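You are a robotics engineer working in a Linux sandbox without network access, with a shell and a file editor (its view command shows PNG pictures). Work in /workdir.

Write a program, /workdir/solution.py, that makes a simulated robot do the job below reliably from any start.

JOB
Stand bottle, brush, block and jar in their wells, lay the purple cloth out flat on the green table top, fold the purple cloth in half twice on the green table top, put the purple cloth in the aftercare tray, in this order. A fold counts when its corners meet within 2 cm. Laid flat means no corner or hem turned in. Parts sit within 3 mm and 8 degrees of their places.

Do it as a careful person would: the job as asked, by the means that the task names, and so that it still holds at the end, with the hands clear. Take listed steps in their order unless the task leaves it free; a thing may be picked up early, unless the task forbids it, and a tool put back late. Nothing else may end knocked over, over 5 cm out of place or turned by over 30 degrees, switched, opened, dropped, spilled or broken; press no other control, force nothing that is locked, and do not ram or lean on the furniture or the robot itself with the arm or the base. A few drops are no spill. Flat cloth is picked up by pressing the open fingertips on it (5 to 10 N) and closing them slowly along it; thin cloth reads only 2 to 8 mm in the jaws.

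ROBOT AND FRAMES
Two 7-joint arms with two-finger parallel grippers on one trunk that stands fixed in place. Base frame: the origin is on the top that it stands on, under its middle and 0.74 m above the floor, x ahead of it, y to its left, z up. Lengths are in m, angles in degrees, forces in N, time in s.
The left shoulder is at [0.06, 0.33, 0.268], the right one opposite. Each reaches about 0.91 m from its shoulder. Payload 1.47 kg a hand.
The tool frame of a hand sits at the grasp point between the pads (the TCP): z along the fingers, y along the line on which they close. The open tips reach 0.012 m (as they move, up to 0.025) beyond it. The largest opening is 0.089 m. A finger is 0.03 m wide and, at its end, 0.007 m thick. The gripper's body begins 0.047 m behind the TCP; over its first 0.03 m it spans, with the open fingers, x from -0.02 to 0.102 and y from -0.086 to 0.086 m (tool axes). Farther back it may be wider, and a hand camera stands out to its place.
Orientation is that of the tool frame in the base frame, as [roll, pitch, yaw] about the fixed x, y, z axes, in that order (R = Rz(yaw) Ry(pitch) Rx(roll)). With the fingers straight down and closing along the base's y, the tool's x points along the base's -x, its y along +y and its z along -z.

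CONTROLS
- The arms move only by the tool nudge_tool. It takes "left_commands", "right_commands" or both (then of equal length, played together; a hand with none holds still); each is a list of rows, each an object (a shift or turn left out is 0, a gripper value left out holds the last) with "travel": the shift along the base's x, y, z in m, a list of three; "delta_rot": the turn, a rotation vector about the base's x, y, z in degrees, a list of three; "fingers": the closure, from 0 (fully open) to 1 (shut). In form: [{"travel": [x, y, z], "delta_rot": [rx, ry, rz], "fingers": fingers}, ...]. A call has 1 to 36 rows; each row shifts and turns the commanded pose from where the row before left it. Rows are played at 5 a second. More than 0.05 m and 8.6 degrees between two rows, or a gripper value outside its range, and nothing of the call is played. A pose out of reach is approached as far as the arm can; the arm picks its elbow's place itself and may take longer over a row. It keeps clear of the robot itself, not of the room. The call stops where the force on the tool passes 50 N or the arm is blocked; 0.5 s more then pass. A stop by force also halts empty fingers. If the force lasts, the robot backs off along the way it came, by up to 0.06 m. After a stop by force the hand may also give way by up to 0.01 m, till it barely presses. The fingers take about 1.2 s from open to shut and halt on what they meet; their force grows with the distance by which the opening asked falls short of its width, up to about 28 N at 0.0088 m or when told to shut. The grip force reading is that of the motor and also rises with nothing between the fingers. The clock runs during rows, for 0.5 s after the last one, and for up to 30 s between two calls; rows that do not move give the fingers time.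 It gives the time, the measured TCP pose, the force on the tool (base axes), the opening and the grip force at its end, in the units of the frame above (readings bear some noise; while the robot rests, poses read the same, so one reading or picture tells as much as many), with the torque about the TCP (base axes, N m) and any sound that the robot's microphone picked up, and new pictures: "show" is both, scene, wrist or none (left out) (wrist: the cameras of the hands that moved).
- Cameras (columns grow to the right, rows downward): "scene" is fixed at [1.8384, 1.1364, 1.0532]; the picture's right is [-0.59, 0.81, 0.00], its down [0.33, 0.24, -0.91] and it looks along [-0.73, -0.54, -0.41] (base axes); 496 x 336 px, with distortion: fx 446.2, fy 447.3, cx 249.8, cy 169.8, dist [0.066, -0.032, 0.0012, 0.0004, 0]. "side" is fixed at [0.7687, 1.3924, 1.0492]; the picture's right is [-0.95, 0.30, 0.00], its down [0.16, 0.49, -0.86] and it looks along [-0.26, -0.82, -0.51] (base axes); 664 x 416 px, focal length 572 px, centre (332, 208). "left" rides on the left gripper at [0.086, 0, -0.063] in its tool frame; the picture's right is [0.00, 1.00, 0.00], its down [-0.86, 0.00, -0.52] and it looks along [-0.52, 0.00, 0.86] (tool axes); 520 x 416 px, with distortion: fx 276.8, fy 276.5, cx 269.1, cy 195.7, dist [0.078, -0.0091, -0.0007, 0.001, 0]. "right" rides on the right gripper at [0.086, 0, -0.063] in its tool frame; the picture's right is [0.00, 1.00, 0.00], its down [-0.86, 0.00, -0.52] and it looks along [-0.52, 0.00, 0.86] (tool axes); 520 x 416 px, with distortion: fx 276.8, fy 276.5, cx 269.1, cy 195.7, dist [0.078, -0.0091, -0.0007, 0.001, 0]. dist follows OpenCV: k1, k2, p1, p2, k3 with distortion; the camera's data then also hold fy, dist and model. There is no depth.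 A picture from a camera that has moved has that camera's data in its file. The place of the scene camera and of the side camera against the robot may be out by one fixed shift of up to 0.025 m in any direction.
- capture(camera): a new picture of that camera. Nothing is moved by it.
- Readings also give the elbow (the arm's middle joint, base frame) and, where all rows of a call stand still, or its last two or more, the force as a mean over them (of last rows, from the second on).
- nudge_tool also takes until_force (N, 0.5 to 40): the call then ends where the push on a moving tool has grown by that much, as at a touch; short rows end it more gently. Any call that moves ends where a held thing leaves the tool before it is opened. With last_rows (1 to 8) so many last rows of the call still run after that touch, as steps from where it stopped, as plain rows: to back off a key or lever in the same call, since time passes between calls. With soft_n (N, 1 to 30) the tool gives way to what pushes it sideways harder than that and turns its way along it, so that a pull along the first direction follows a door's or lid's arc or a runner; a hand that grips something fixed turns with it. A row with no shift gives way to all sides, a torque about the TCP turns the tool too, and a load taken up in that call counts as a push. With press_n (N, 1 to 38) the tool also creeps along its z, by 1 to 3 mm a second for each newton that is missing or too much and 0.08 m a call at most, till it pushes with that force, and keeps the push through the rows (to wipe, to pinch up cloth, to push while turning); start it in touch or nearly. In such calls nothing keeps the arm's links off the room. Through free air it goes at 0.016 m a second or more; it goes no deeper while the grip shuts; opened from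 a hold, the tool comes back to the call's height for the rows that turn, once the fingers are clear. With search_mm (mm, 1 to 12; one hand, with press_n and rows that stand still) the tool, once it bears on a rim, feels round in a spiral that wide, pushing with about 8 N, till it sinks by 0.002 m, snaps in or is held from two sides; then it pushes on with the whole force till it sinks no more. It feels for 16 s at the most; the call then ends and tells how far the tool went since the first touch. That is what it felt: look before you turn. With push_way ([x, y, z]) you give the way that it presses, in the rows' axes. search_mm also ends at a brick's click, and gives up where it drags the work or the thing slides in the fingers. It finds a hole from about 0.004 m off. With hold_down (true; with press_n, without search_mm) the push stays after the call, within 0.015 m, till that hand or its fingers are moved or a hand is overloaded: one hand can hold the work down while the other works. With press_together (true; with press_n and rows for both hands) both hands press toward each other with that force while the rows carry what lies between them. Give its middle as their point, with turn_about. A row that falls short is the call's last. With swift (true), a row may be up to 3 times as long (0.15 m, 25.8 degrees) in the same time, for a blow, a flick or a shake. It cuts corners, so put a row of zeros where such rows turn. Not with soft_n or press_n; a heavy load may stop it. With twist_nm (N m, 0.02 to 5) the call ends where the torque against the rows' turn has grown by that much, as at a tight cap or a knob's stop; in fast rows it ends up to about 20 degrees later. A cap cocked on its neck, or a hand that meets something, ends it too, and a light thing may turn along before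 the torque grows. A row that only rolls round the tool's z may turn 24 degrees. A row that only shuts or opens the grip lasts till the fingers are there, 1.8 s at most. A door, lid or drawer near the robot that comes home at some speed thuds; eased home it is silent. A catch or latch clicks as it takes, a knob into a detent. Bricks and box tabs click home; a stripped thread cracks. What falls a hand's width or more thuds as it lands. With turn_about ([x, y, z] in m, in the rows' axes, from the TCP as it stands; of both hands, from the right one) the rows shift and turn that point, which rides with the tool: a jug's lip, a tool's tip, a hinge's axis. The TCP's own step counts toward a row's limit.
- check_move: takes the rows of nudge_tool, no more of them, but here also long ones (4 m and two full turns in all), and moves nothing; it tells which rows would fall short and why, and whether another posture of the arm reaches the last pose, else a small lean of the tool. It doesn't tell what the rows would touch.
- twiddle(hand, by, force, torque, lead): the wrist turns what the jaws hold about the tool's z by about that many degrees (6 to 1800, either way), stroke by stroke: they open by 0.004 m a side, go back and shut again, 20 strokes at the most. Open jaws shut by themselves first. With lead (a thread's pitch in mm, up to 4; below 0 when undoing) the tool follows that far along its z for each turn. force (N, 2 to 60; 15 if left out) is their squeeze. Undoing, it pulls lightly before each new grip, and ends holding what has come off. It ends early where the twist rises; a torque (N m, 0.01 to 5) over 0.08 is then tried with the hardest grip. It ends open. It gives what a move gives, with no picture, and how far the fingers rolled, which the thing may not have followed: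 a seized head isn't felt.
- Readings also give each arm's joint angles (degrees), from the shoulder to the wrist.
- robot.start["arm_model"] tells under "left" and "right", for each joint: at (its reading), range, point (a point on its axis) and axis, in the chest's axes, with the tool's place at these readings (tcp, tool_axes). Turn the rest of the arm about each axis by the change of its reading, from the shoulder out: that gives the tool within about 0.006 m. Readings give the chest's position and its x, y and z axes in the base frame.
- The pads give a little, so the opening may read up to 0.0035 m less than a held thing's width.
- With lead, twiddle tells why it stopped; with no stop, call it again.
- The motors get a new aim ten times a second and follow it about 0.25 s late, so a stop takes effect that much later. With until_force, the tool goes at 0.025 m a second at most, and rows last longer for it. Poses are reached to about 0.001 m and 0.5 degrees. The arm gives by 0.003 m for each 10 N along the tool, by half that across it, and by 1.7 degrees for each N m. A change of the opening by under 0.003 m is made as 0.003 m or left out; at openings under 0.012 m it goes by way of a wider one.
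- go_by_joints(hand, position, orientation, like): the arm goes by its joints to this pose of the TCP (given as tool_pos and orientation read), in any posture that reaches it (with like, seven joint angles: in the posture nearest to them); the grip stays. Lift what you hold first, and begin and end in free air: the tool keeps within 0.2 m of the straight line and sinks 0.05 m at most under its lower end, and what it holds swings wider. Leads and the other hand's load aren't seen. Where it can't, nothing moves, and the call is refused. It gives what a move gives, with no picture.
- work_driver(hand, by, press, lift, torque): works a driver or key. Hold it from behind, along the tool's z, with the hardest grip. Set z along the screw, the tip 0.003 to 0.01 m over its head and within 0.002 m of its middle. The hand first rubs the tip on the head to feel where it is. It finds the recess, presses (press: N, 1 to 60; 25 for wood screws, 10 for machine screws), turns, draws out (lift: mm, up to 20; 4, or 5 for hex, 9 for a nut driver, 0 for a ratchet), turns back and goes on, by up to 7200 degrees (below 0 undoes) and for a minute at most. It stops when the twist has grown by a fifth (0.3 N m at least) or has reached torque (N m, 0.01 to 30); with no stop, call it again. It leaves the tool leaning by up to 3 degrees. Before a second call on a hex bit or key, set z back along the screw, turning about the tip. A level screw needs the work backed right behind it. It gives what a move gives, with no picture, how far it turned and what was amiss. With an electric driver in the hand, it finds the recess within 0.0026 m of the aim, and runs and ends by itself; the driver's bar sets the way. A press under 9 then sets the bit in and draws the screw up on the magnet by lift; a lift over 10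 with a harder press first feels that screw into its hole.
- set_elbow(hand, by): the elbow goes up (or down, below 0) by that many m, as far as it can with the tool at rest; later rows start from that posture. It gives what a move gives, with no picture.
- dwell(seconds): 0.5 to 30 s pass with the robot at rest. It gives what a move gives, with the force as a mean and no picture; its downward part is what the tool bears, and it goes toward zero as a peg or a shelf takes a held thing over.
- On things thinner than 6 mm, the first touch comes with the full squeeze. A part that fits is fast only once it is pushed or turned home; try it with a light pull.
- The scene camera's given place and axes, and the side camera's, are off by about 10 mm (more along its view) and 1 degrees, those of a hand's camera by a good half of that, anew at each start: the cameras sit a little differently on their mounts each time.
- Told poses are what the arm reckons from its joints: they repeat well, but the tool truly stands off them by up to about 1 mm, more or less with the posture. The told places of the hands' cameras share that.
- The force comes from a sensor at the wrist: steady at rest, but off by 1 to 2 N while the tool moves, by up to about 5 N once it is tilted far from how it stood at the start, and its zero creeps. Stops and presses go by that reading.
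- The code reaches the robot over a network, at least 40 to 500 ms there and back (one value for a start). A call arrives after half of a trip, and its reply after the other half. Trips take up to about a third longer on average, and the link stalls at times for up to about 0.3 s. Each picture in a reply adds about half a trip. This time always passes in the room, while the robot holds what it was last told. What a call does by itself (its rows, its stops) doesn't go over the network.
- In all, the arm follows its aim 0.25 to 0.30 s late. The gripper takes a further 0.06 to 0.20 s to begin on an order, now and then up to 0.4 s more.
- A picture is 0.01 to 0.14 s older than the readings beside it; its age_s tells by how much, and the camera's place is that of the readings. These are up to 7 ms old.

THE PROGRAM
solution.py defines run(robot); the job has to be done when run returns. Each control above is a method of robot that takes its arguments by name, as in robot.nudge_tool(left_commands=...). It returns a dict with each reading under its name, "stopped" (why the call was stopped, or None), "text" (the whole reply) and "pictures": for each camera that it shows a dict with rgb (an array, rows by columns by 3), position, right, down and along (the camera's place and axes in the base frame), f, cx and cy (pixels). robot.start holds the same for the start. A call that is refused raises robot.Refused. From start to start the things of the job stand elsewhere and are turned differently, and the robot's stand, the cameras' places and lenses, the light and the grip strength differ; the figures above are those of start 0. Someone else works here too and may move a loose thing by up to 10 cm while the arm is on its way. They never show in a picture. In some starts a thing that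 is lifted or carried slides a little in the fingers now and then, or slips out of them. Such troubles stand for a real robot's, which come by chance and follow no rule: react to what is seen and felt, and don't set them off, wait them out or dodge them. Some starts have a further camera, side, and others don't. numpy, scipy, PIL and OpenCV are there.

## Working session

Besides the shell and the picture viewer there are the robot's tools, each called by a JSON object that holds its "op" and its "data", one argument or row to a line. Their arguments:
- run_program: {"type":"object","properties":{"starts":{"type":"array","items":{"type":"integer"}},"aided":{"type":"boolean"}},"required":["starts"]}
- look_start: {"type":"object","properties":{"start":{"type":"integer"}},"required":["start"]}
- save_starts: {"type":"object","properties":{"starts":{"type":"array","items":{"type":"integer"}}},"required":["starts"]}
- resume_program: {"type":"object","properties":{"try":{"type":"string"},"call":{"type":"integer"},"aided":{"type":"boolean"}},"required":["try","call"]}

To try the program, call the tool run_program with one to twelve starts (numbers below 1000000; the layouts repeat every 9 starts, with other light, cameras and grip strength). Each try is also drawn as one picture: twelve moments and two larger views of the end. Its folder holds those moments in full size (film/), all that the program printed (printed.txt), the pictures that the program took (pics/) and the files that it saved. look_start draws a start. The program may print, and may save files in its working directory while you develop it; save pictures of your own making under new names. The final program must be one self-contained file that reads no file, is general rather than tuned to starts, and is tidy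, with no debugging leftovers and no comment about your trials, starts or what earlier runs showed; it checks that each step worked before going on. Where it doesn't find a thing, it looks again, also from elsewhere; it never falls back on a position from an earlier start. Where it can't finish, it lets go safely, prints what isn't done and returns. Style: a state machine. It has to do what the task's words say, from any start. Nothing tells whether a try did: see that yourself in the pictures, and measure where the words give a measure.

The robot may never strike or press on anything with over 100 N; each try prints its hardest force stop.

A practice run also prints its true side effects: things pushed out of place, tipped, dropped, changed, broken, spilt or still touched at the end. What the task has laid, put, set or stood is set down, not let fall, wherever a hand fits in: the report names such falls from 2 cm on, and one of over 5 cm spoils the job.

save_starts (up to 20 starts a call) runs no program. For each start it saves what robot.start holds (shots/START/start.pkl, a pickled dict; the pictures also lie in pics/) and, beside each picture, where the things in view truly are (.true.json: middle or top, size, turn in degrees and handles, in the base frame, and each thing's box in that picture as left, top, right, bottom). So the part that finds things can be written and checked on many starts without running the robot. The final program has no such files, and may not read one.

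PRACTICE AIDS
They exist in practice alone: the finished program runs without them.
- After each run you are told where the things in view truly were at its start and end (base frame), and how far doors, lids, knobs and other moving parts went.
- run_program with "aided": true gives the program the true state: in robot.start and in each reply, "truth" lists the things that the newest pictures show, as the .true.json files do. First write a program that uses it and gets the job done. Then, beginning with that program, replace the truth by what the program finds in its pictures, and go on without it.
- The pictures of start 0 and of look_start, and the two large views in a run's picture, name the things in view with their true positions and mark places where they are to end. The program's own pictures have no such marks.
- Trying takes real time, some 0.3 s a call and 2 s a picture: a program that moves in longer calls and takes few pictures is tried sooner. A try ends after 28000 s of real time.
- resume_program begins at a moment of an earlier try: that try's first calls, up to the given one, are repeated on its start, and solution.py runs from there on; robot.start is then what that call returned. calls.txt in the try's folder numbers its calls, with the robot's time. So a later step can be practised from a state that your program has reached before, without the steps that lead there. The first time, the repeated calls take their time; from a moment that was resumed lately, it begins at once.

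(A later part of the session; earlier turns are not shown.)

```bash
cd /workdir && wc -l src/*.py && cat src/m_job.py
```

```text
   133 src/a_head.py
   205 src/b_arm.py
   324 src/c_rig.py
   127 src/d_view.py
   227 src/e_shapes.py
   231 src/f_things.py
   181 src/g_plan.py
   118 src/h_cloth.py
   137 src/i_fold.py
   130 src/l_scene.py
   455 src/m_job.py
  2268 total
# ---------------------------------------------------------------- the job

class State(enum.Enum):
    SURVEY = enum.auto()
    FIND_PARTS = enum.auto()
    REACH_PART = enum.auto()
    GRIP_PART = enum.auto()
    CARRY_PART = enum.auto()
    SEAT_PART = enum.auto()
    CHECK_PART = enum.auto()
    PUT_BACK_PART = enum.auto()
    SET_DOWN_PART = enum.auto()
    FIND_CLOTH = enum.auto()
    MAKE_ROOM = enum.auto()
    DRAW_CLOTH = enum.auto()
    LAY_FLAT = enum.auto()
    PULL_BACK = enum.auto()
    FOLD_ONCE = enum.auto()
    FOLD_TWICE = enum.auto()
    STOW_CLOTH = enum.auto()
    CHECK_TRAY = enum.auto()
    SHIFT_CLOTH = enum.auto()
    LET_GO = enum.auto()
    FINISH = enum.auto()
    DONE = enum.auto()


CLOTH_STEPS = ("lay the cloth flat", "fold it once", "fold it a second time", "put it in the aftercare tray")
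FLAT, STRIP, PACKET, STOWED = range(1, 5)


class Job:
    """The state machine.  Each state's method does its step and returns the next state."""

    MOST_VISITS = {State.FIND_CLOTH: 50, State.DRAW_CLOTH: 8, State.LAY_FLAT: 8, State.PULL_BACK: 8,
                   State.FOLD_ONCE: 4, State.FOLD_TWICE: 6, State.STOW_CLOTH: 5, State.SHIFT_CLOTH: 5}
    MOST_TROUBLES = 4

    def __init__(self, robot):
        self.rig, self.scene = Rig(robot), Scene()
        self.visits, self.troubles = collections.Counter(), collections.Counter()
        self.views, self.failed_picks = [], []
        self.transfer = self.gripped = self.cloth = self.expected = self.shift = None
        self.trailing = np.array([0, 1.0, 0])
        self.steps_done = 0

    def run(self):
        state = State.SURVEY
        while state is not State.DONE:
            state = self.step(state)

    def step(self, state):
        self.visits[state] += 1
        if self.visits[state] > self.MOST_VISITS.get(state, 30):
            return State.FINISH
        try:
            return getattr(self, state.name.lower())()
        except (Trouble, self.rig.robot.Refused) as trouble:
            print(f"{state.name}: {trouble}")
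            return self.after_trouble(state)

    def after_trouble(self, state):
        self.troubles[state, self.part] += 1
        if state is State.FINISH:
            return State.DONE
        if state is State.GRIP_PART:
            self.failed_picks.append(self.transfer.pick)
        if state in (State.CARRY_PART, State.SEAT_PART) and self.holds_part():
            return State.PUT_BACK_PART
        return State.FINISH if self.troubles[state, self.part] > self.MOST_TROUBLES else State.LET_GO

    def let_go(self):
        """Free the hands, then look afresh at what is to be done."""
        self.rig.let_go()
        if not (self.scene.tray and self.scene.board):
            return State.SURVEY
        return State.FIND_PARTS if self.part else State.FIND_CLOTH

    def finish(self):
        """Say what, if anything, is not done, and leave the hands empty and clear."""
        undone = [f"stand the {part.name} in its well" for part in PARTS if part not in self.scene.seated]
        undone += CLOTH_STEPS[self.steps_done:]
        print("Not done: " + ", ".join(undone) + "." if undone else "The job is done.")
        self.rig.let_go()
        return State.DONE

    @property
    def part(self):
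        return next((part for part in PARTS if part not in self.scene.seated), None)

    def holds_part(self):
        return abs(self.rig.opening("right") - self.transfer.width) < 0.005

    # ------------------------------------------------------------ looking round

    def survey(self):
        """Look at the table from several sides, to find the trays and the cameras' true places."""
        rig, scene = self.rig, self.scene
        for hand, thing, point in (("left", WoodenTray, (0.32, 0.2)), ("right", Tray, (0.32, -0.27))):
            views = [rig.look_at(hand, point, 0.42, (0, 30, -30, 60, -60)),
                     rig.look_at(hand, point, 0.34)]
            pose = calibrate_on(views, thing)
            if not pose:
                raise Trouble(f"the {hand} camera's pictures of the tray do not agree")
            if thing is Tray:
                scene.tray = pose
            else:
                scene.board = pose
        scene.update_wells(views)
        self.views = views
        return State.FIND_PARTS if scene.find_parts(views) or scene.seated else State.REACH_PART

    def see_tray(self):
        """A picture of the aftercare tray from its far side, where no part hides another."""
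        rig, scene = self.rig, self.scene
        for _ in range(3):
            before = scene.tray
            view = rig.look_at("right", before.apply((-0.04, 0, 0)), 0.3, (180, 200, 160), (0, -12, 12),
                               scene.obstacles())
            if not scene.update_tray([view]):
                scene.update_tray([rig.look_at("right", (0.33, -0.3), 0.42)])
            elif np.linalg.norm(scene.tray.p - before.p) < 0.03:
                return view
        raise Trouble("the aftercare tray is not to be seen")

    def find_parts(self):
        """See which parts stand in their wells, and look for the others from more and more places."""
        rig, scene = self.rig, self.scene
        self.views = views = [self.see_tray()]
        scene.update_wells(views)
        missing = [part for part in PARTS if part not in scene.seated]
        for point, height, yaws in (((0.36, -0.2), 0.4, (180, 210, 150)), ((0.33, -0.23), 0.36, (270, 240, 90)),
                                    ((0.4, -0.08), 0.36, (180, 150, 210)), ((0.25, -0.12), 0.36, (240, 210, 180))):
            if missing:
                views.append(rig.look_at("right", point, height, yaws))
                scene.update_board(views)
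                missing = scene.find_parts(views)
        if self.part in missing:
            raise Trouble(f"the {self.part.name} is not to be seen")
        return State.REACH_PART if self.part else State.FIND_CLOTH

    # ------------------------------------------------------------ the parts

    def reach_part(self):
        """Hover over the part and make sure that it still stands there."""
        rig, scene, part = self.rig, self.scene, self.part
        before = scene.loose[part]
        plan = plan_transfer(rig, part, before, part.seat(scene.tray), scene.obstacles(part), self.failed_picks)
        rig.travel("right", plan.hover, [plan.pick, *plan.way, plan.place, plan.place.raised(0.1)],
                   0.08, scene.obstacles(), plan.posture)
        now = scene.find_part([rig.look("right")] + ([] if plan.into_well else self.views), part)
        if not now:
            raise Trouble(f"the {part.name} is not where it was")
        shift = part.middle(now) - part.middle(before)
        if np.linalg.norm(shift) > 0.005 or abs(now.R[:, 2] @ before.R[:, 2]) < 0.99:
            return State.REACH_PART
        self.transfer = replace(plan, pick=plan.pick.shifted(shift))
        return State.GRIP_PART

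    def grip_part(self):
        rig, part, plan = self.rig, self.part, self.transfer
        rig.move({"right": [plan.hover]}, openings={"right": plan.width + 0.016}, rest=2)
        if rig.move({"right": [plan.pick]}, 0.025, rest=1, until_force=6):
            raise Trouble(f"the fingers met something on the way to the {part.name}")
        rig.grip({"right": plan.width - 0.012}, steps=3)
        if not self.holds_part():
            raise Trouble(f"the fingers did not close on the {part.name}")
        if plan.into_well:
            view = self.scene.of_held(rig.look("right"), part)
            held = foot_in_view(view, part, view.tool @ plan.grasp.inverse())
            self.transfer = replace(plan, grasp=held.inverse() @ view.tool)
            self.gripped = pose_in_hand(view, part, self.transfer.grasp.inverse())
        del self.scene.loose[part]
        return State.CARRY_PART

    def carry_part(self):
        rig, plan = self.rig, self.transfer
        rig.move({"right": plan.way[:1]}, 0.1)
        rig.move({"right": [*plan.way[1:], plan.place.raised(0.032)]}, 0.15, rest=2)
        return State.SEAT_PART if plan.into_well else State.SET_DOWN_PART

    def seat_part(self):
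        """Line the part up with its well by a picture that shows both, and lower it in."""
        rig, scene, part, plan = self.rig, self.scene, self.part, self.transfer
        if not self.holds_part():
            raise Trouble(f"the {part.name} has slipped out")
        view = rig.look("right")
        slide = pose_in_hand(scene.of_held(view, part), part, self.gripped) @ self.gripped.inverse()
        held = slide @ plan.grasp.inverse()
        print('slide', held.p - plan.grasp.inverse().p, held.turn_to(plan.grasp.inverse()))
        if np.linalg.norm(held.apply(part.corners) - plan.grasp.local(part.corners), axis=1).max() < 0.003:
            held = plan.grasp.inverse()
        held = foot_in_view(scene.of_held(view, part), part, view.tool @ held)
        if not scene.update_tray([view], [held.apply(part.corners)]):
            raise Trouble("the tray is not where it was")
        seat = scene.well_in_view(view, part, held)
        spin = bearing(held.R[:, 0]) if part.round else bearing(seat.R[:, 0])
        upright = turn(UP, wrap(spin - bearing(held.R[:, 0]), 180) + bearing(held.R[:, 0]))
        place = Pose(seat.p, upright) @ held.inverse() @ view.tool
        place = Pose(place.p + rig.aim["right"].p - view.tool.p, place.R)
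        print('step', place.p - rig.aim['right'].p, rig.aim['right'].turn_to(place))
        rig.move({"right": [place.raised(0.028)]}, 0.05, rest=1)
        rig.move({"right": [place.raised(-0.004)]}, 0.02, until_force=5)
        if rig.pose("right").p[2] > place.p[2] + 0.006:
            rig.play({"right": [{}] * 5}, press_n=6, search_mm=4, push_way=[0, 0, -1])
        if rig.pose("right").p[2] > place.p[2] + 0.012:
            rig.move({"right": [place.raised(0.032)]}, 0.05, rest=2)
            raise Trouble(f"the {part.name} does not go into its well")
        rig.grip({"right": plan.width + 0.008})
        rig.move({"right": [rig.aim["right"].raised(0.07)]}, 0.1, rest=1)
        return State.CHECK_PART

    def check_part(self):
        scene, part = self.scene, self.part
        views = [self.rig.look("right")]
        if not (scene.update_tray(views, [part.seat(scene.tray).apply(part.corners)]) and scene.sits_in_well(views, part)):
            return State.FIND_PARTS
        scene.seated.add(part)
        return State.REACH_PART if self.part in scene.loose else State.FIND_PARTS

    def put_back_part(self):
        """Set the held part down where it came from, so that the hand is free to look round."""
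        rig, plan = self.rig, self.transfer
        way = [rig.aim["right"], *plan.way[::-1]]
        nearest = 1 + int(np.argmin([np.linalg.norm(pose.p - way[0].p) for pose in way[1:]]))
        rig.move({"right": way[nearest:]}, 0.1)
        self.transfer = replace(plan, place=plan.pick)
        return State.SET_DOWN_PART

    def set_down_part(self):
        rig, plan = self.rig, self.transfer
        rig.move({"right": [plan.place.raised(-0.006)]}, 0.025, until_force=3)
        rig.grip({"right": plan.width + 0.012}, steps=3)
        rig.move({"right": [rig.aim["right"].raised(0.09)]}, 0.08)
        return State.FIND_PARTS

    # ------------------------------------------------------------ the cloth

    def park(self, hand):
        place = np.array([0.4, 0.26 if hand == "left" else -0.41, 0.22])
        if np.linalg.norm(self.rig.aim[hand].p - place) > 0.02:
            self.rig.travel(hand, Pose(place, hand_axes(180)), obstacles=self.scene.obstacles())

    def see_cloth(self, z=0.002):
        """Get the whole cloth into one picture, looking where it should be and then elsewhere."""
        rig, scene = self.rig, self.scene
        places = [scene.board.p if self.expected is None else self.expected, (0.36, -0.13), (0.34, 0.2), (0.33, -0.3)]
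        for attempt in range(7):
            if not places:
                break
            place = places.pop(0)
            hand, other = HANDS if place[1] > 0.05 else HANDS[::-1]
            self.park(other)
            view = rig.look_at(hand, (np.clip(place[0], 0.3, 0.42), place[1]), 0.39 + 0.01 * attempt,
                               obstacles=scene.obstacles())
            self.cloth = Patch.seen_in(view, z)
            if self.cloth and self.cloth.whole:
                self.expected = self.cloth.middle
                return view
            if self.cloth:
                places.insert(0, self.cloth.middle)
        raise Trouble("the cloth is not to be seen")

    def find_cloth(self):
        """See how the cloth lies, and so what is to be done with it next."""
        scene = self.scene
        view = self.see_cloth()
        cloth, half = self.cloth, CLOTH_SIDE / 2
        scene.update_edge([view])
        scene.update_board([view])
        overhang = cloth.corners[1:3, 0] - scene.edge
        print('cloth', cloth.corners[:, :2].round(4).tolist(), cloth.sides, round(cloth.area / CLOTH_SIDE ** 2, 3), overhang)
        if self.steps_done >= PACKET and scene.in_compartment(cloth.middle[None], 0.0):
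            return State.CHECK_TRAY
        if cloth.is_rectangle(CLOTH_SIDE, CLOTH_SIDE, 0.008) and cloth.middle[1] < 0.05:
            self.steps_done = FLAT
            return State.FOLD_ONCE
        if self.steps_done in (FLAT, STRIP) and cloth.is_rectangle(CLOTH_SIDE, half, 0.014):
            self.steps_done = STRIP
            self.shift = shift_to_edge(cloth, CLOTH_SIDE, scene.edge, STRIP_OVERHANG)
            return State.SHIFT_CLOTH if self.shift else State.FOLD_TWICE
        if self.steps_done in (STRIP, PACKET) and cloth.is_rectangle(half, half, 0.016):
            self.steps_done = PACKET
            self.shift = shift_to_edge(cloth, half, scene.edge, PACKET_OVERHANG)
            return State.SHIFT_CLOTH if self.shift else State.STOW_CLOTH
        self.steps_done = 0
        if cloth.middle[1] > 0.05:
            return State.MAKE_ROOM
        if cloth.outline[:, 0].max() > scene.edge - 0.004 and pulling_bars(cloth, cloth.near_side):
            return State.PULL_BACK
        return State.LAY_FLAT if cloth.hems(self.trailing) else State.DRAW_CLOTH

    def make_room(self):
        """Where the trays stand too close for the cloth, ease the wooden one's corner aside."""
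        rig, scene = self.rig, self.scene
        spot, room = flat_spot(scene.obstacles(), scene.edge)
        print('spot', spot.p, bearing(spot.R[:, 0]), room)
        if room > 0.012:
            return State.DRAW_CLOTH
        board = Pose(scene.board.p, turn(UP, wrap(bearing(scene.board.R[:, 0]), 180)))
        end = np.sign(-board.R[1, 0])
        R = hand_axes(bearing(board.R[:, 0]) + 180)
        push = min(2 * (0.02 - room), 0.045)
        way = [tips_at(board.apply((0.135 * end, y, z)), R) for y, z in
               ((-0.125, 0.05), (-0.125, 0.005), (push - 0.108, 0.005), (push - 0.12, 0.005), (push - 0.12, 0.06))]
        self.park("right")
        rig.travel("left", way[0], way[1:], 0.0, scene.obstacles())
        rig.move({"left": way[1:2]}, 0.05, rest=3)
        rig.move({"left": way[2:3]}, 0.025, until_force=12)
        rig.move({"left": way[3:]}, 0.08)
        self.see_cloth()
        scene.update_board([rig.look("left")])
        return State.DRAW_CLOTH

    def draw_cloth(self):
        """Pinch the middle of the cloth's right edge and draw it out onto the free table."""
        rig, scene, cloth = self.rig, self.scene, self.cloth
        spot, _ = flat_spot(scene.obstacles(), scene.edge)
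        left, opening = np.array([0, 1.0, 0]), 0.032
        print('spot', spot.p, bearing(spot.R[:, 0]), _)

        def pinch_at(x):
            edge = cloth.outline[np.abs(cloth.outline[:, 0] - x) < 0.015]
            y = edge[edge[:, 1] < edge[:, 1].mean(), 1].max()
            return np.array([x, y + 0.004 + opening / 2, 0])

        def rim_room(point):
            pads = point + block_points((-0.015, 0.015), np.linspace(-1, 1, 5) * (opening / 2 + 0.008), (0,))
            beyond = (np.abs(scene.board.local(pads)[:, :2]) - np.array(WoodenTray.size[:2]) / 2).max(1)
            return np.abs(beyond + 0.005).min() - 0.005

        grips = [pinch_at(cloth.middle[0] - 0.012 + dx) for dx in np.arange(-0.06, 0.061, 0.005)]
        grip = max(grips, key=lambda p: min(rim_room(p), 0.008) - 0.1 * abs(p[0] - cloth.middle[0] + 0.012))
        x = spot.p[0] + grip[0] - cloth.middle[0] + 0.008
        end = np.array([x, scene.tray.apply((x - scene.tray.p[0], 0.097, 0))[1] + 0.05, 0.004])
        farthest = np.array([x, max(end[1] - 0.022, spot.p[1] - 0.13), 0.008])
        end[1] = max(end[1], farthest[1])
        print('draw', grip, rim_room(grip), end)
        R = hand_axes(180)
        way = [tips_at(p, R) for p in (grip + 0.035 * UP, grip + 0.05 * UP, at_height(0.4 * end + 0.6 * grip, 0.06),
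                                       farthest + (0, 0.06, 0.032), farthest, end)]
        self.park("right")
        rig.travel("left", way[0], way[1:], opening, scene.obstacles())
        rig.pinch(["left"], left)
        rig.move({"left": way[1:]}, 0.1, rest=2)
        rig.stroke(["left"], opening, -left, 5, press_n=3)
        rig.move({"left": [rig.aim["left"].raised(0.06)]}, 0.08)
        self.expected, self.trailing = spot.p, left
        return State.FIND_CLOTH

    def lay_flat(self):
        """Take the cloth by two corners, let it hang, and sweep it out till that hem hangs over the table's edge."""
        rig, scene = self.rig, self.scene
        spot, _ = flat_spot(scene.obstacles(), scene.edge)
        hems = self.cloth.hems(self.trailing)[:3]
        paths = rig.bring_both((paths for (a, b), inset in itertools.product(hems, (0.004, 0.015))
                                for paths in ways_to_hold(laying_bars(a, b, inset, spot))), HEM_PINCH, scene.obstacles())
        inward = unit(sum(path[2].p - path[1].p for path in paths.values()) * (1, 1, 0))
        rig.move({hand: path[1:2] for hand, path in paths.items()}, rest=1)
        rig.pinch(HANDS, inward)
        rig.carry({hand: path[2:7] for hand, path in paths.items()})
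        rig.carry({hand: path[7:] for hand, path in paths.items()})
        rig.stroke(HANDS, 0.05, spot.R[:, 0], 4)
        rig.move({hand: [rig.aim[hand].shifted((0.01, 0, 0.06))] for hand in HANDS}, 0.08)
        self.expected, self.trailing = spot.p, -spot.R[:, 0]
        return State.FIND_CLOTH

    def pull_back(self):
        """Press on the near corners and slide the cloth back onto the table, which smooths its far hem."""
        rig, scene = self.rig, self.scene
        spot, _ = flat_spot(scene.obstacles(), scene.edge)
        paths = rig.bring_both(ways_to_hold(pulling_bars(self.cloth, spot)), 0.003, scene.obstacles())
        rig.move({hand: path[1:2] for hand, path in paths.items()}, rest=1)
        rig.slide({hand: path[3] for hand, path in paths.items()})
        self.expected = spot.p
        return State.FIND_CLOTH

    def fold_once(self):
        """Lift the flat cloth by its middle line, so that its halves meet, and lay them down together."""
        rig, scene, corners = self.rig, self.scene, self.cloth.corners
        near, far = corners[[0, 3]].mean(0), corners[[1, 2]].mean(0)
        length = np.linalg.norm(far - near)
        crease = np.array([scene.edge + STRIP_OVERHANG - 0.004 - length / 2, self.cloth.middle[1] + 0.105, 0])
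        bars = halving_bars(near, far, crease)
        paths = rig.bring_both(ways_to_hold(bars, HANDS), HEM_PINCH, scene.obstacles())
        rig.move({hand: path[1:2] for hand, path in paths.items()}, rest=1)
        rig.pinch(HANDS)
        rig.carry({hand: path[2:4] for hand, path in paths.items()})
        rig.carry({hand: path[4:] for hand, path in paths.items()})
        rig.stroke(HANDS, 0.03, np.array([0, 1.0, 0]), 3)
        rig.move({hand: [rig.aim[hand].shifted((0, 0.02, 0.05))] for hand in HANDS}, 0.06)
        return State.FIND_CLOTH

    def fold_twice(self):
        """Scoop up the strip's end where it overhangs the table, and turn it over like a page."""
        rig, scene, corners = self.rig, self.scene, self.cloth.corners
        length = min(self.cloth.sides[0], CLOTH_SIDE - BLUR) * unit(corners[1] - corners[0])
        moves = {hand: page_turn(hand, near + length + (0, 0.014 * side, 0), near + (0, 0.009 * side - 0.002, 0), scene.edge)
                 for hand, near, side in (("right", corners[0], 1), ("left", corners[3], -1))}
        rig.bring_both([{hand: sum(parts, []) for hand, parts in moves.items()}], 0.003, scene.obstacles())
        come, shut, arc, away = ({hand: parts[k] for hand, parts in moves.items()} for k in range(4))
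        rig.scoop(come, shut)
        rig.carry(arc)
        rig.stroke(HANDS, 0.05, np.array([-1.0, 0, 0]), 5)
        rig.move({hand: path[1:] for hand, path in away.items()}, 0.08)
        return State.FIND_CLOTH

    def stow_cloth(self):
        """Scoop up the packet by its crease and lay it into the tray's compartment."""
        rig, scene = self.rig, self.scene
        come, shut, way, away = stowing_way(self.cloth.far_side.p, scene.edge, scene.tray)
        rig.travel("right", come[0], come[1:] + shut + way + away, MAX_OPENING, scene.obstacles())
        rig.scoop({"right": come}, {"right": shut})
        rig.carry({"right": way}, 0.06)
        rig.stroke(["right"], 0.02, -scene.tray.R[:, 1], 3)
        rig.move({"right": [rig.aim["right"].raised(0.1)]}, 0.06)
        self.expected = scene.tray.apply((Tray.compartment_x, 0, 0))
        return State.CHECK_TRAY

    def check_tray(self):
        """See that the folded cloth lies within its compartment, and the parts still in their wells."""
        scene = self.scene
        scene.update_wells([self.see_tray()])
        self.see_cloth(Tray.floor + 0.004)
        cloth, half = self.cloth, CLOTH_SIDE / 2
        print('cloth', cloth.corners[:, :2].round(4).tolist(), cloth.sides, round(cloth.area / CLOTH_SIDE ** 2, 3))
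        if not scene.in_compartment(cloth.middle[None], 0.0):
            return State.FIND_CLOTH
        if not cloth.is_rectangle(half, half, 0.025):
            self.steps_done = 0
            return State.FIND_CLOTH
        if not scene.in_compartment(cloth.outline, 0.004):
            goal = scene.tray.apply((Tray.compartment_x, 0, 0))
            lead = 0.02 * unit(goal - cloth.middle)
            self.shift = [Pose(point + lead, scene.tray.R) for point in (cloth.middle, goal)]
            return State.SHIFT_CLOTH
        self.steps_done = STOWED
        return State.FIND_PARTS if self.part else State.FINISH

    def shift_cloth(self):
        """Press spread fingertips on the folded cloth, and slide it to where it is wanted."""
        rig, obstacles, opening = self.rig, self.scene.obstacles(), 0.07
        ways = [[tips_at(pose.p + z * UP, pose.R @ hand_axes(yaw)) for pose, z in zip(np.repeat(self.shift, (2, 1)), (0.06, 0.02, 0.005))]
                for yaw in (180, 0, 270, 90)]
        way = max(ways, key=lambda way: min(hand_clearance(way, opening, obstacles), 0.01))
        self.park("left")
        rig.travel("right", way[0], way[1:], opening, obstacles)
        rig.move({"right": way[1:2]}, 0.05, rest=1)
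        rig.slide({"right": way[2]})
        self.expected = self.cloth.middle + self.shift[1].p - self.shift[0].p
        return State.FIND_CLOTH


def run(robot):
    Job(robot).run()
```

View /workdir/tmp/m.png

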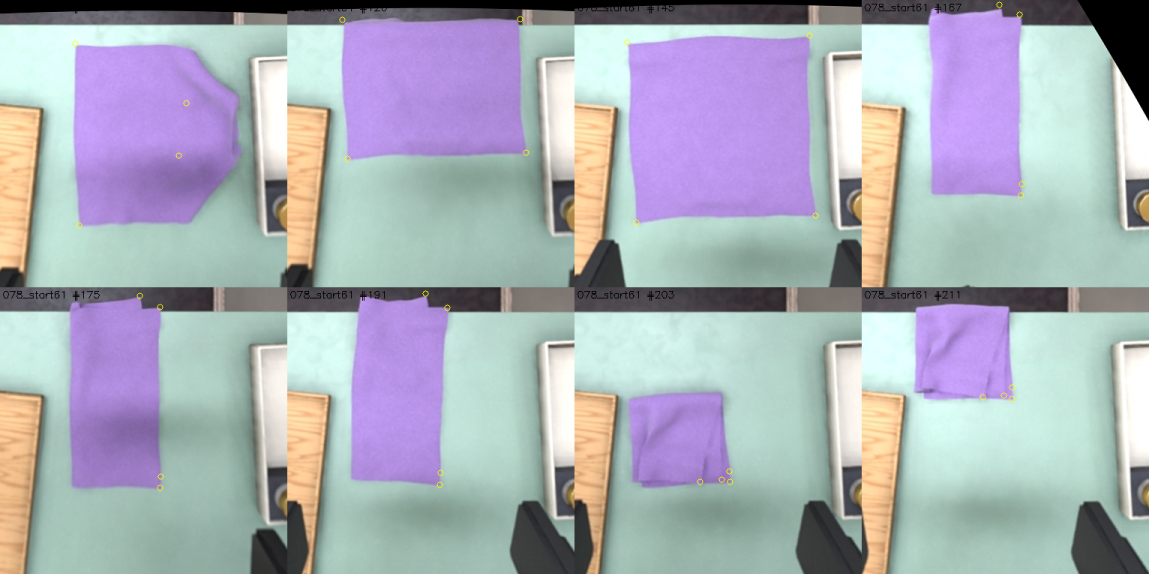

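```bash
cd /workdir && cat src/a_head.py src/b_arm.py
```

```text
"""Stand four parts in their wells, lay the cloth flat, fold it twice and put it in the tray.

The job is a state machine (class Job).  Every state looks with the hand cameras,
acts, and names the next state; a step is left only after a picture has confirmed it.
Lengths are in metres, angles in degrees, positions in the robot's base frame.
"""
import collections
import copy
import enum
import itertools
from dataclasses import dataclass, field, replace

import cv2
import numpy as np
from scipy import ndimage, optimize
from scipy.spatial.transform import Rotation

UP = np.array([0.0, 0.0, 1.0])
HANDS = ("left", "right")

# The fixed room.
TABLE_X = (-0.17, 0.54)
TABLE_Y = (-0.52, 0.375)
BACK_WALL_X = -0.185
SIDE_WALL_Y = -0.53
MAST_RADIUS = 0.07
COLUMN_RADIUS = 0.048

# The gripper.
MAX_OPENING = 0.0888
TIP = 0.0255


class Trouble(Exception):
    """A step did not go as planned; the state machine decides what follows."""


# ---------------------------------------------------------------- geometry

def turn(axis, degrees):
    return Rotation.from_rotvec(np.asarray(axis, float) * degrees, degrees=True).as_matrix()


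def heading(degrees):
    return np.array([np.cos(np.radians(degrees)), np.sin(np.radians(degrees)), 0.0])


def bearing(vector):
    return float(np.degrees(np.arctan2(vector[1], vector[0])))


def wrap(degrees, period=360.0):
    return (degrees + period / 2) % period - period / 2


def unit(vector):
    return vector / np.maximum(np.linalg.norm(vector, axis=-1, keepdims=True), 1e-12)


def rating(entry):
    return entry[0]


def at_height(point, z):
    return np.array([point[0], point[1], z], float)


def hand_axes(yaw, tilt=0.0):
    """Fingers down.  The camera faces along `yaw`; `tilt` leans the wrist the same way."""
    return turn(UP, yaw) @ turn((0, 1, 0), tilt) @ np.diag([-1.0, 1.0, -1.0])


@dataclass(frozen=True, eq=False)
class Pose:
    p: np.ndarray
    R: np.ndarray

    def shifted(self, by):
        return Pose(self.p + by, self.R)

    def raised(self, dz):
        return self.shifted(dz * UP)

    def nudged(self, by):
        """Shifted by by[:3] and turned by by[3:], both in its own axes."""
        return self @ Pose(by[:3], turn(by[3:], 1))

    def apply(self, points):
        return np.asarray(points) @ self.R.T + self.p

    def local(self, points):
        return (np.asarray(points) - self.p) @ self.R

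    def __matmul__(self, other):
        return Pose(self.apply(other.p), self.R @ other.R)

    def inverse(self):
        return Pose(-self.p @ self.R, self.R.T)

    def turn_to(self, other):
        return Rotation.from_matrix(other.R @ self.R.T).as_rotvec(degrees=True)

    def toward(self, other, share):
        return Pose(self.p + share * (other.p - self.p), turn(self.turn_to(other), share) @ self.R)


def sample_path(poses, step=0.02, step_turn=6.0):
    """The poses after the first on a polyline, at most a step apart."""
    samples = []
    for a, b in zip(poses, poses[1:]):
        size = max(np.linalg.norm(b.p - a.p) / step, np.linalg.norm(a.turn_to(b)) / step_turn)
        count = max(1, int(np.ceil(size)))
        samples += [a.toward(b, (k + 1) / count) for k in range(count)]
    return samples


@dataclass(frozen=True, eq=False)
class Box:
    """An obstacle: a box with rounded upright edges, standing on the origin of its pose."""
    pose: Pose
    size: tuple
    rounding: float = 0.0

    def distance(self, points):
        half = np.array(self.size) / 2
        over = np.abs(self.pose.local(points) - half[2] * UP) - half
        flat = over[..., :2] + self.rounding
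        side = (np.linalg.norm(np.maximum(flat, 0), axis=-1) + np.minimum(flat.max(-1), 0)
                - self.rounding)
        both = np.stack([side, over[..., 2]], -1)
        return np.linalg.norm(np.maximum(both, 0), axis=-1) + np.minimum(both.max(-1), 0)


# ---------------------------------------------------------------- the arms' shape and joints

# The things on the table to the left, and the sign that stands at its back.
NEXT_TABLE = (Box(Pose(np.array([0.2, 0.9, 0.0]), np.eye(3)), (0.8, 1.0, 0.12)),
              Box(Pose(np.array([-0.1, 1.0, 0.0]), np.eye(3)), (0.3, 1.0, 0.34)))


def tip_reach(opening):
    """How far the fingertips stand beyond the TCP; the linkage swings on an arc."""
    return np.sqrt(0.0547 ** 2 - (opening / 2 - 0.0095) ** 2) - 0.030


def block_points(xs, ys, zs):
    return np.array(list(itertools.product(xs, ys, zs)), float)


def finger_points(opening):
    """Points on the fingers, in the tool frame."""
    half, tip = opening / 2, tip_reach(opening)
    across = np.linspace(-0.015, 0.015, 5)
    one = np.vstack([
        block_points(across, (half, half + 0.007), (tip,)),
        block_points(across, (half, half + 0.014), tip - np.array([0.01, 0.02, 0.03, 0.04]))])
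    return np.vstack([one, one * (1, -1, 1)])


def housing_points(opening):
    """Points on the knuckles, the gripper's body and its camera, in the tool frame."""
    half, tip = opening / 2, tip_reach(opening)
    knuckle = np.linspace((0, half + 0.018, tip - 0.045), (0, 0.056 + 0.7 * half, tip - 0.075), 4)
    knuckles = [(knuckle + (x, 0, 0)) * (1, side, 1) for x in (-0.01, 0.01) for side in (-1, 1)]
    return np.vstack(knuckles + [
        block_points((-0.027, 0, 0.027), np.linspace(-0.052, 0.052, 6), (-0.047,)),
        block_points((-0.035, 0.035), (-0.05, 0, 0.05), (-0.09, -0.14)),
        block_points((-0.058,), (-0.018, 0, 0.018), (-0.08, -0.125)),
        block_points((0.075, 0.093), (-0.02, 0, 0.02), (-0.055,)),
        block_points((0.11,), (-0.02, 0, 0.02), (-0.08,))])


def hand_clearance(poses, opening, obstacles):
    """The least gap between the hand at these poses and the obstacles, table and side wall."""
    fingers = np.vstack([pose.apply(finger_points(opening)) for pose in poses])
    housing = np.vstack([pose.apply(housing_points(opening)) for pose in poses])
    points = np.vstack([fingers, housing])
    gaps = [housing[:, 2].min(), points[:, 1].min() - SIDE_WALL_Y]
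    return min(gaps + [box.distance(points).min() for box in obstacles])


class Arm:
    """Forward and inverse kinematics and clearances; all methods take batches of postures."""

    RADII = np.array([0.07, 0.07, 0.07, 0.08, 0.05, 0.055, 0.05, 0.05, 0.055, 0.045, 0.045, 0.045,
                      0.055, 0.045, 0.03, 0.02, 0.02, 0.025])
    HAND_BALLS = np.array([[0, 0, -0.11], [0, 0, -0.05], [0.09, 0, -0.075],
                           [0, 0.055, -0.055], [0, -0.055, -0.055], [0, 0, 0]])
    FOREARM = 6

    def __init__(self, model, chest):
        self.rest = np.array(model["at"], float)
        self.range = np.array(model["range"], float)
        self.points = chest.apply(model["point"])
        self.axes = unit(np.array(model["axis"], float) @ chest.R.T)
        tool = Rotation.from_matrix(np.array(model["tool_axes"], float).T).as_matrix()
        self.tool = chest @ Pose(np.array(model["tcp"], float), tool)
        self.cross = np.array([np.cross(np.eye(3), axis) for axis in self.axes])
        self.shoulder = self.points[0]

    def forward(self, q):
        """TCP positions, tool axes, and each joint's point and axis."""
        angles = np.radians(q - self.rest)[..., None, None]
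        R, t = np.tile(np.eye(3), (len(q), 1, 1)), np.zeros((len(q), 3))
        points, axes = [], []
        for i, K in enumerate(self.cross):
            points.append(R @ self.points[i] + t)
            axes.append(R @ self.axes[i])
            R = R @ (np.eye(3) + np.sin(angles[:, i]) * K + (1 - np.cos(angles[:, i])) * (K @ K))
            t = points[-1] - R @ self.points[i]
        return R @ self.tool.p + t, R @ self.tool.R, np.stack(points, 1), np.stack(axes, 1)

    def step(self, q, goal):
        """The least joint motion toward the goal, and how far off the goal was."""
        p, R, points, axes = self.forward(q)
        twist = Rotation.from_matrix(goal.R @ R.transpose(0, 2, 1)).as_rotvec()
        error = np.concatenate([goal.p - p, twist], 1)
        J = np.concatenate([np.cross(axes, p[:, None] - points), axes], 2)
        gram = J.transpose(0, 2, 1) @ J + 1e-5 * np.eye(6)
        dq = np.degrees(J @ np.linalg.solve(gram, error[..., None]))[..., 0]
        dq *= np.minimum(1, 25 / np.maximum(np.abs(dq).max(1, keepdims=True), 1e-9))
        return q + dq, np.linalg.norm(error, axis=1)

    def follow(self, q, poses):
        """The postures that the controller passes along the poses, and which paths hold."""
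        path, held = [q], np.ones(len(q), bool)
        for pose in poses:
            for _ in range(3):
                q, error = self.step(q, pose)
            held &= (error < 0.002) & (np.abs(q - path[-1]).max(1) < 25)
            path.append(q)
        return np.stack(path, 1), held

    def postures(self, goal, count=120):
        """A spread of postures that reach the goal, with the wrist bent either way."""
        low, high = np.array([[-120, -70, -120, 60, -170, -90, -170],
                              [120, 70, 120, 175, 170, 120, 170]])
        q = np.random.default_rng(0).uniform(low, high, (count, 7))
        for _ in range(40):
            q, error = self.step(q, goal)
        q = wrap(q[error < 1e-4] - self.range.mean(1)) + self.range.mean(1)
        return q[(self.slack(q) > 0) & (np.abs(q[:, 5]) > 10)]

    def agility(self, q):
        """The Jacobian's least singular value; near zero the joints must race to follow."""
        p, _, points, axes = self.forward(q)
        J = np.concatenate([np.cross(axes, p[:, None] - points), 0.3 * axes], 2)
        return np.sqrt(np.abs(np.linalg.eigvalsh(J.transpose(0, 2, 1) @ J)[:, 0]))

    def slack(self, q):
        return np.minimum(q - self.range[:, 0], self.range[:, 1] - q).min(-1)

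    def balls(self, q):
        """Centres of the balls (radii in RADII) that cover the arm from shoulder to fingertips."""
        p, R, points, axes = self.forward(q)
        shoulder, upper, elbow, wrist, flange = (points[:, i] for i in (0, 2, 3, 4, 6))
        reach = np.sum((wrist - elbow) * axes[:, 4], 1, keepdims=True) * axes[:, 4]
        arm = [shoulder, (shoulder + upper) / 2, (upper + elbow) / 2, elbow, elbow - 0.075 * axes[:, 3],
               wrist - 0.8 * reach, wrist - 0.5 * reach, wrist - 0.25 * reach, wrist,
               wrist + 0.05 * axes[:, 5], flange - 0.07 * R[:, :, 2], flange]
        hand = p[:, None] + self.HAND_BALLS @ R.transpose(0, 2, 1)
        return np.concatenate([np.stack(arm, 1), hand], 1)

    def gap(self, q, other=None):
        """The least gap to walls, mast, the next table's things, own column and the other arm's balls.

        The hand's own gap to the side wall and to things on the table is left to hand_clearance.
        """
        c, r = self.balls(q), self.RADII
        links = slice(0, len(r) - len(self.HAND_BALLS))
        far = slice(self.FOREARM + 1, None)
        own = c[:, far] - self.shoulder
        gaps = [c[..., 0] - r - BACK_WALL_X,
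                c[:, links, 1] - r[links] - SIDE_WALL_Y,
                c[:, links, 2] - r[links] - 0.055,
                np.linalg.norm(c[..., :2], axis=-1) - r - MAST_RADIUS + 0.03,
                np.linalg.norm(own, axis=-1) - r[far] - r[0],
                np.linalg.norm(np.where(UP, np.maximum(own, 0), own), axis=-1) - r[far] - COLUMN_RADIUS]
        gaps += [box.distance(c) - r for box in NEXT_TABLE]
        if other is not None:
            gaps.append((np.linalg.norm(c[:, :, None] - other, axis=-1) - r[:, None] - r).min(2))
        return np.concatenate(gaps, 1).min(1)

    def margin(self, q, other=None):
        """The gap, or less where a joint nears its end or would race; 5 degrees count as 1 cm."""
        flat = q.reshape(-1, 7)
        degrees = np.min([self.slack(flat), 90 - np.abs(flat[:, 1]), flat[:, 3] - 25], 0)
        least = np.min([self.gap(flat, other), 0.002 * degrees, 0.7 * (self.agility(flat) - 0.015)], 0)
        return least.reshape(q.shape[:-1])

    def air(self, q, other):
        """The gap, for postures in which the hand is to be above everything on the table."""
        p, R = self.forward(q)[:2]
        hand = p[:, None] + housing_points(MAX_OPENING)[::3] @ R.transpose(0, 2, 1)
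        tips = p[:, None] + finger_points(MAX_OPENING)[::5] @ R.transpose(0, 2, 1)
        lowest = np.concatenate([hand, tips], 1).min(1)
        return np.min([self.gap(q, other), lowest[:, 2] - 0.105, lowest[:, 1] - SIDE_WALL_Y - 0.005], 0)

    def route(self, start, goal, other, rng, direct=True):
        """Postures between which straight joint motions lead through free air to the goal, if any."""
        ends = self.air(np.array([start, goal]), other)

        def free(a, b):
            a, b = np.broadcast_arrays(np.atleast_2d(a), np.atleast_2d(b))
            good = np.ones(len(a), bool)
            for count in (4, int(np.abs(b - a).max(initial=0) / 5) + 2):
                q = np.linspace(a[good], b[good], count + 2)[1:-1].reshape(-1, 7)
                if len(q):
                    needed = np.min([room - 0.003 + 4e-4 * np.abs(q - end).max(1)
                                     for room, end in zip(ends, (start, goal))], 0)
                    good[good] = (self.air(q, other) > np.minimum(needed, 0.018)).reshape(count, -1).all(0)
            return good

        if direct and free(start, goal)[0]:
            return [goal]
        from_start, to_goal = [[start]], [[goal]]
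        for spread in (15, 25, 35, 45, 45, 45):
            q = start + rng.uniform(size=(1500, 7)) * (goal - start) + rng.normal(0, spread, (1500, 7))
            q = q[(self.slack(q) > 3) & (self.air(q, other) > 0.02)][:150]
            for tree in (from_start, to_goal):
                tips = np.array([branch[-1] for branch in tree])
                nearest = np.linalg.norm(q[:, None] - tips, axis=-1).argmin(1)
                for parents in (0 * nearest, nearest):
                    tree += [tree[parents[i]] + [q[i]] for i in np.flatnonzero(free(tips[parents], q))]
            routes = [a + b[-2::-1] for a in from_start for b in to_goal if np.array_equal(a[-1], b[-1])]
            if routes:
                return min(routes, key=lambda r: np.linalg.norm(np.diff(r, axis=0), axis=1).sum())[1:]
        return []

    def hops(self, a, b):
        """A straight joint motion, cut into pieces in which the tool hardly strays or dips."""
        p = self.forward(np.linspace(a, b, 15))[0]
        stray = np.linalg.norm(p - np.linspace(p[0], p[-1], 15), axis=1).max()
        if stray < 0.12 and p[:, 2].min() > min(p[0, 2], p[-1, 2]) - 0.02:
            return [b]
        return self.hops(a, (a + b) / 2) + self.hops((a + b) / 2, b)
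```

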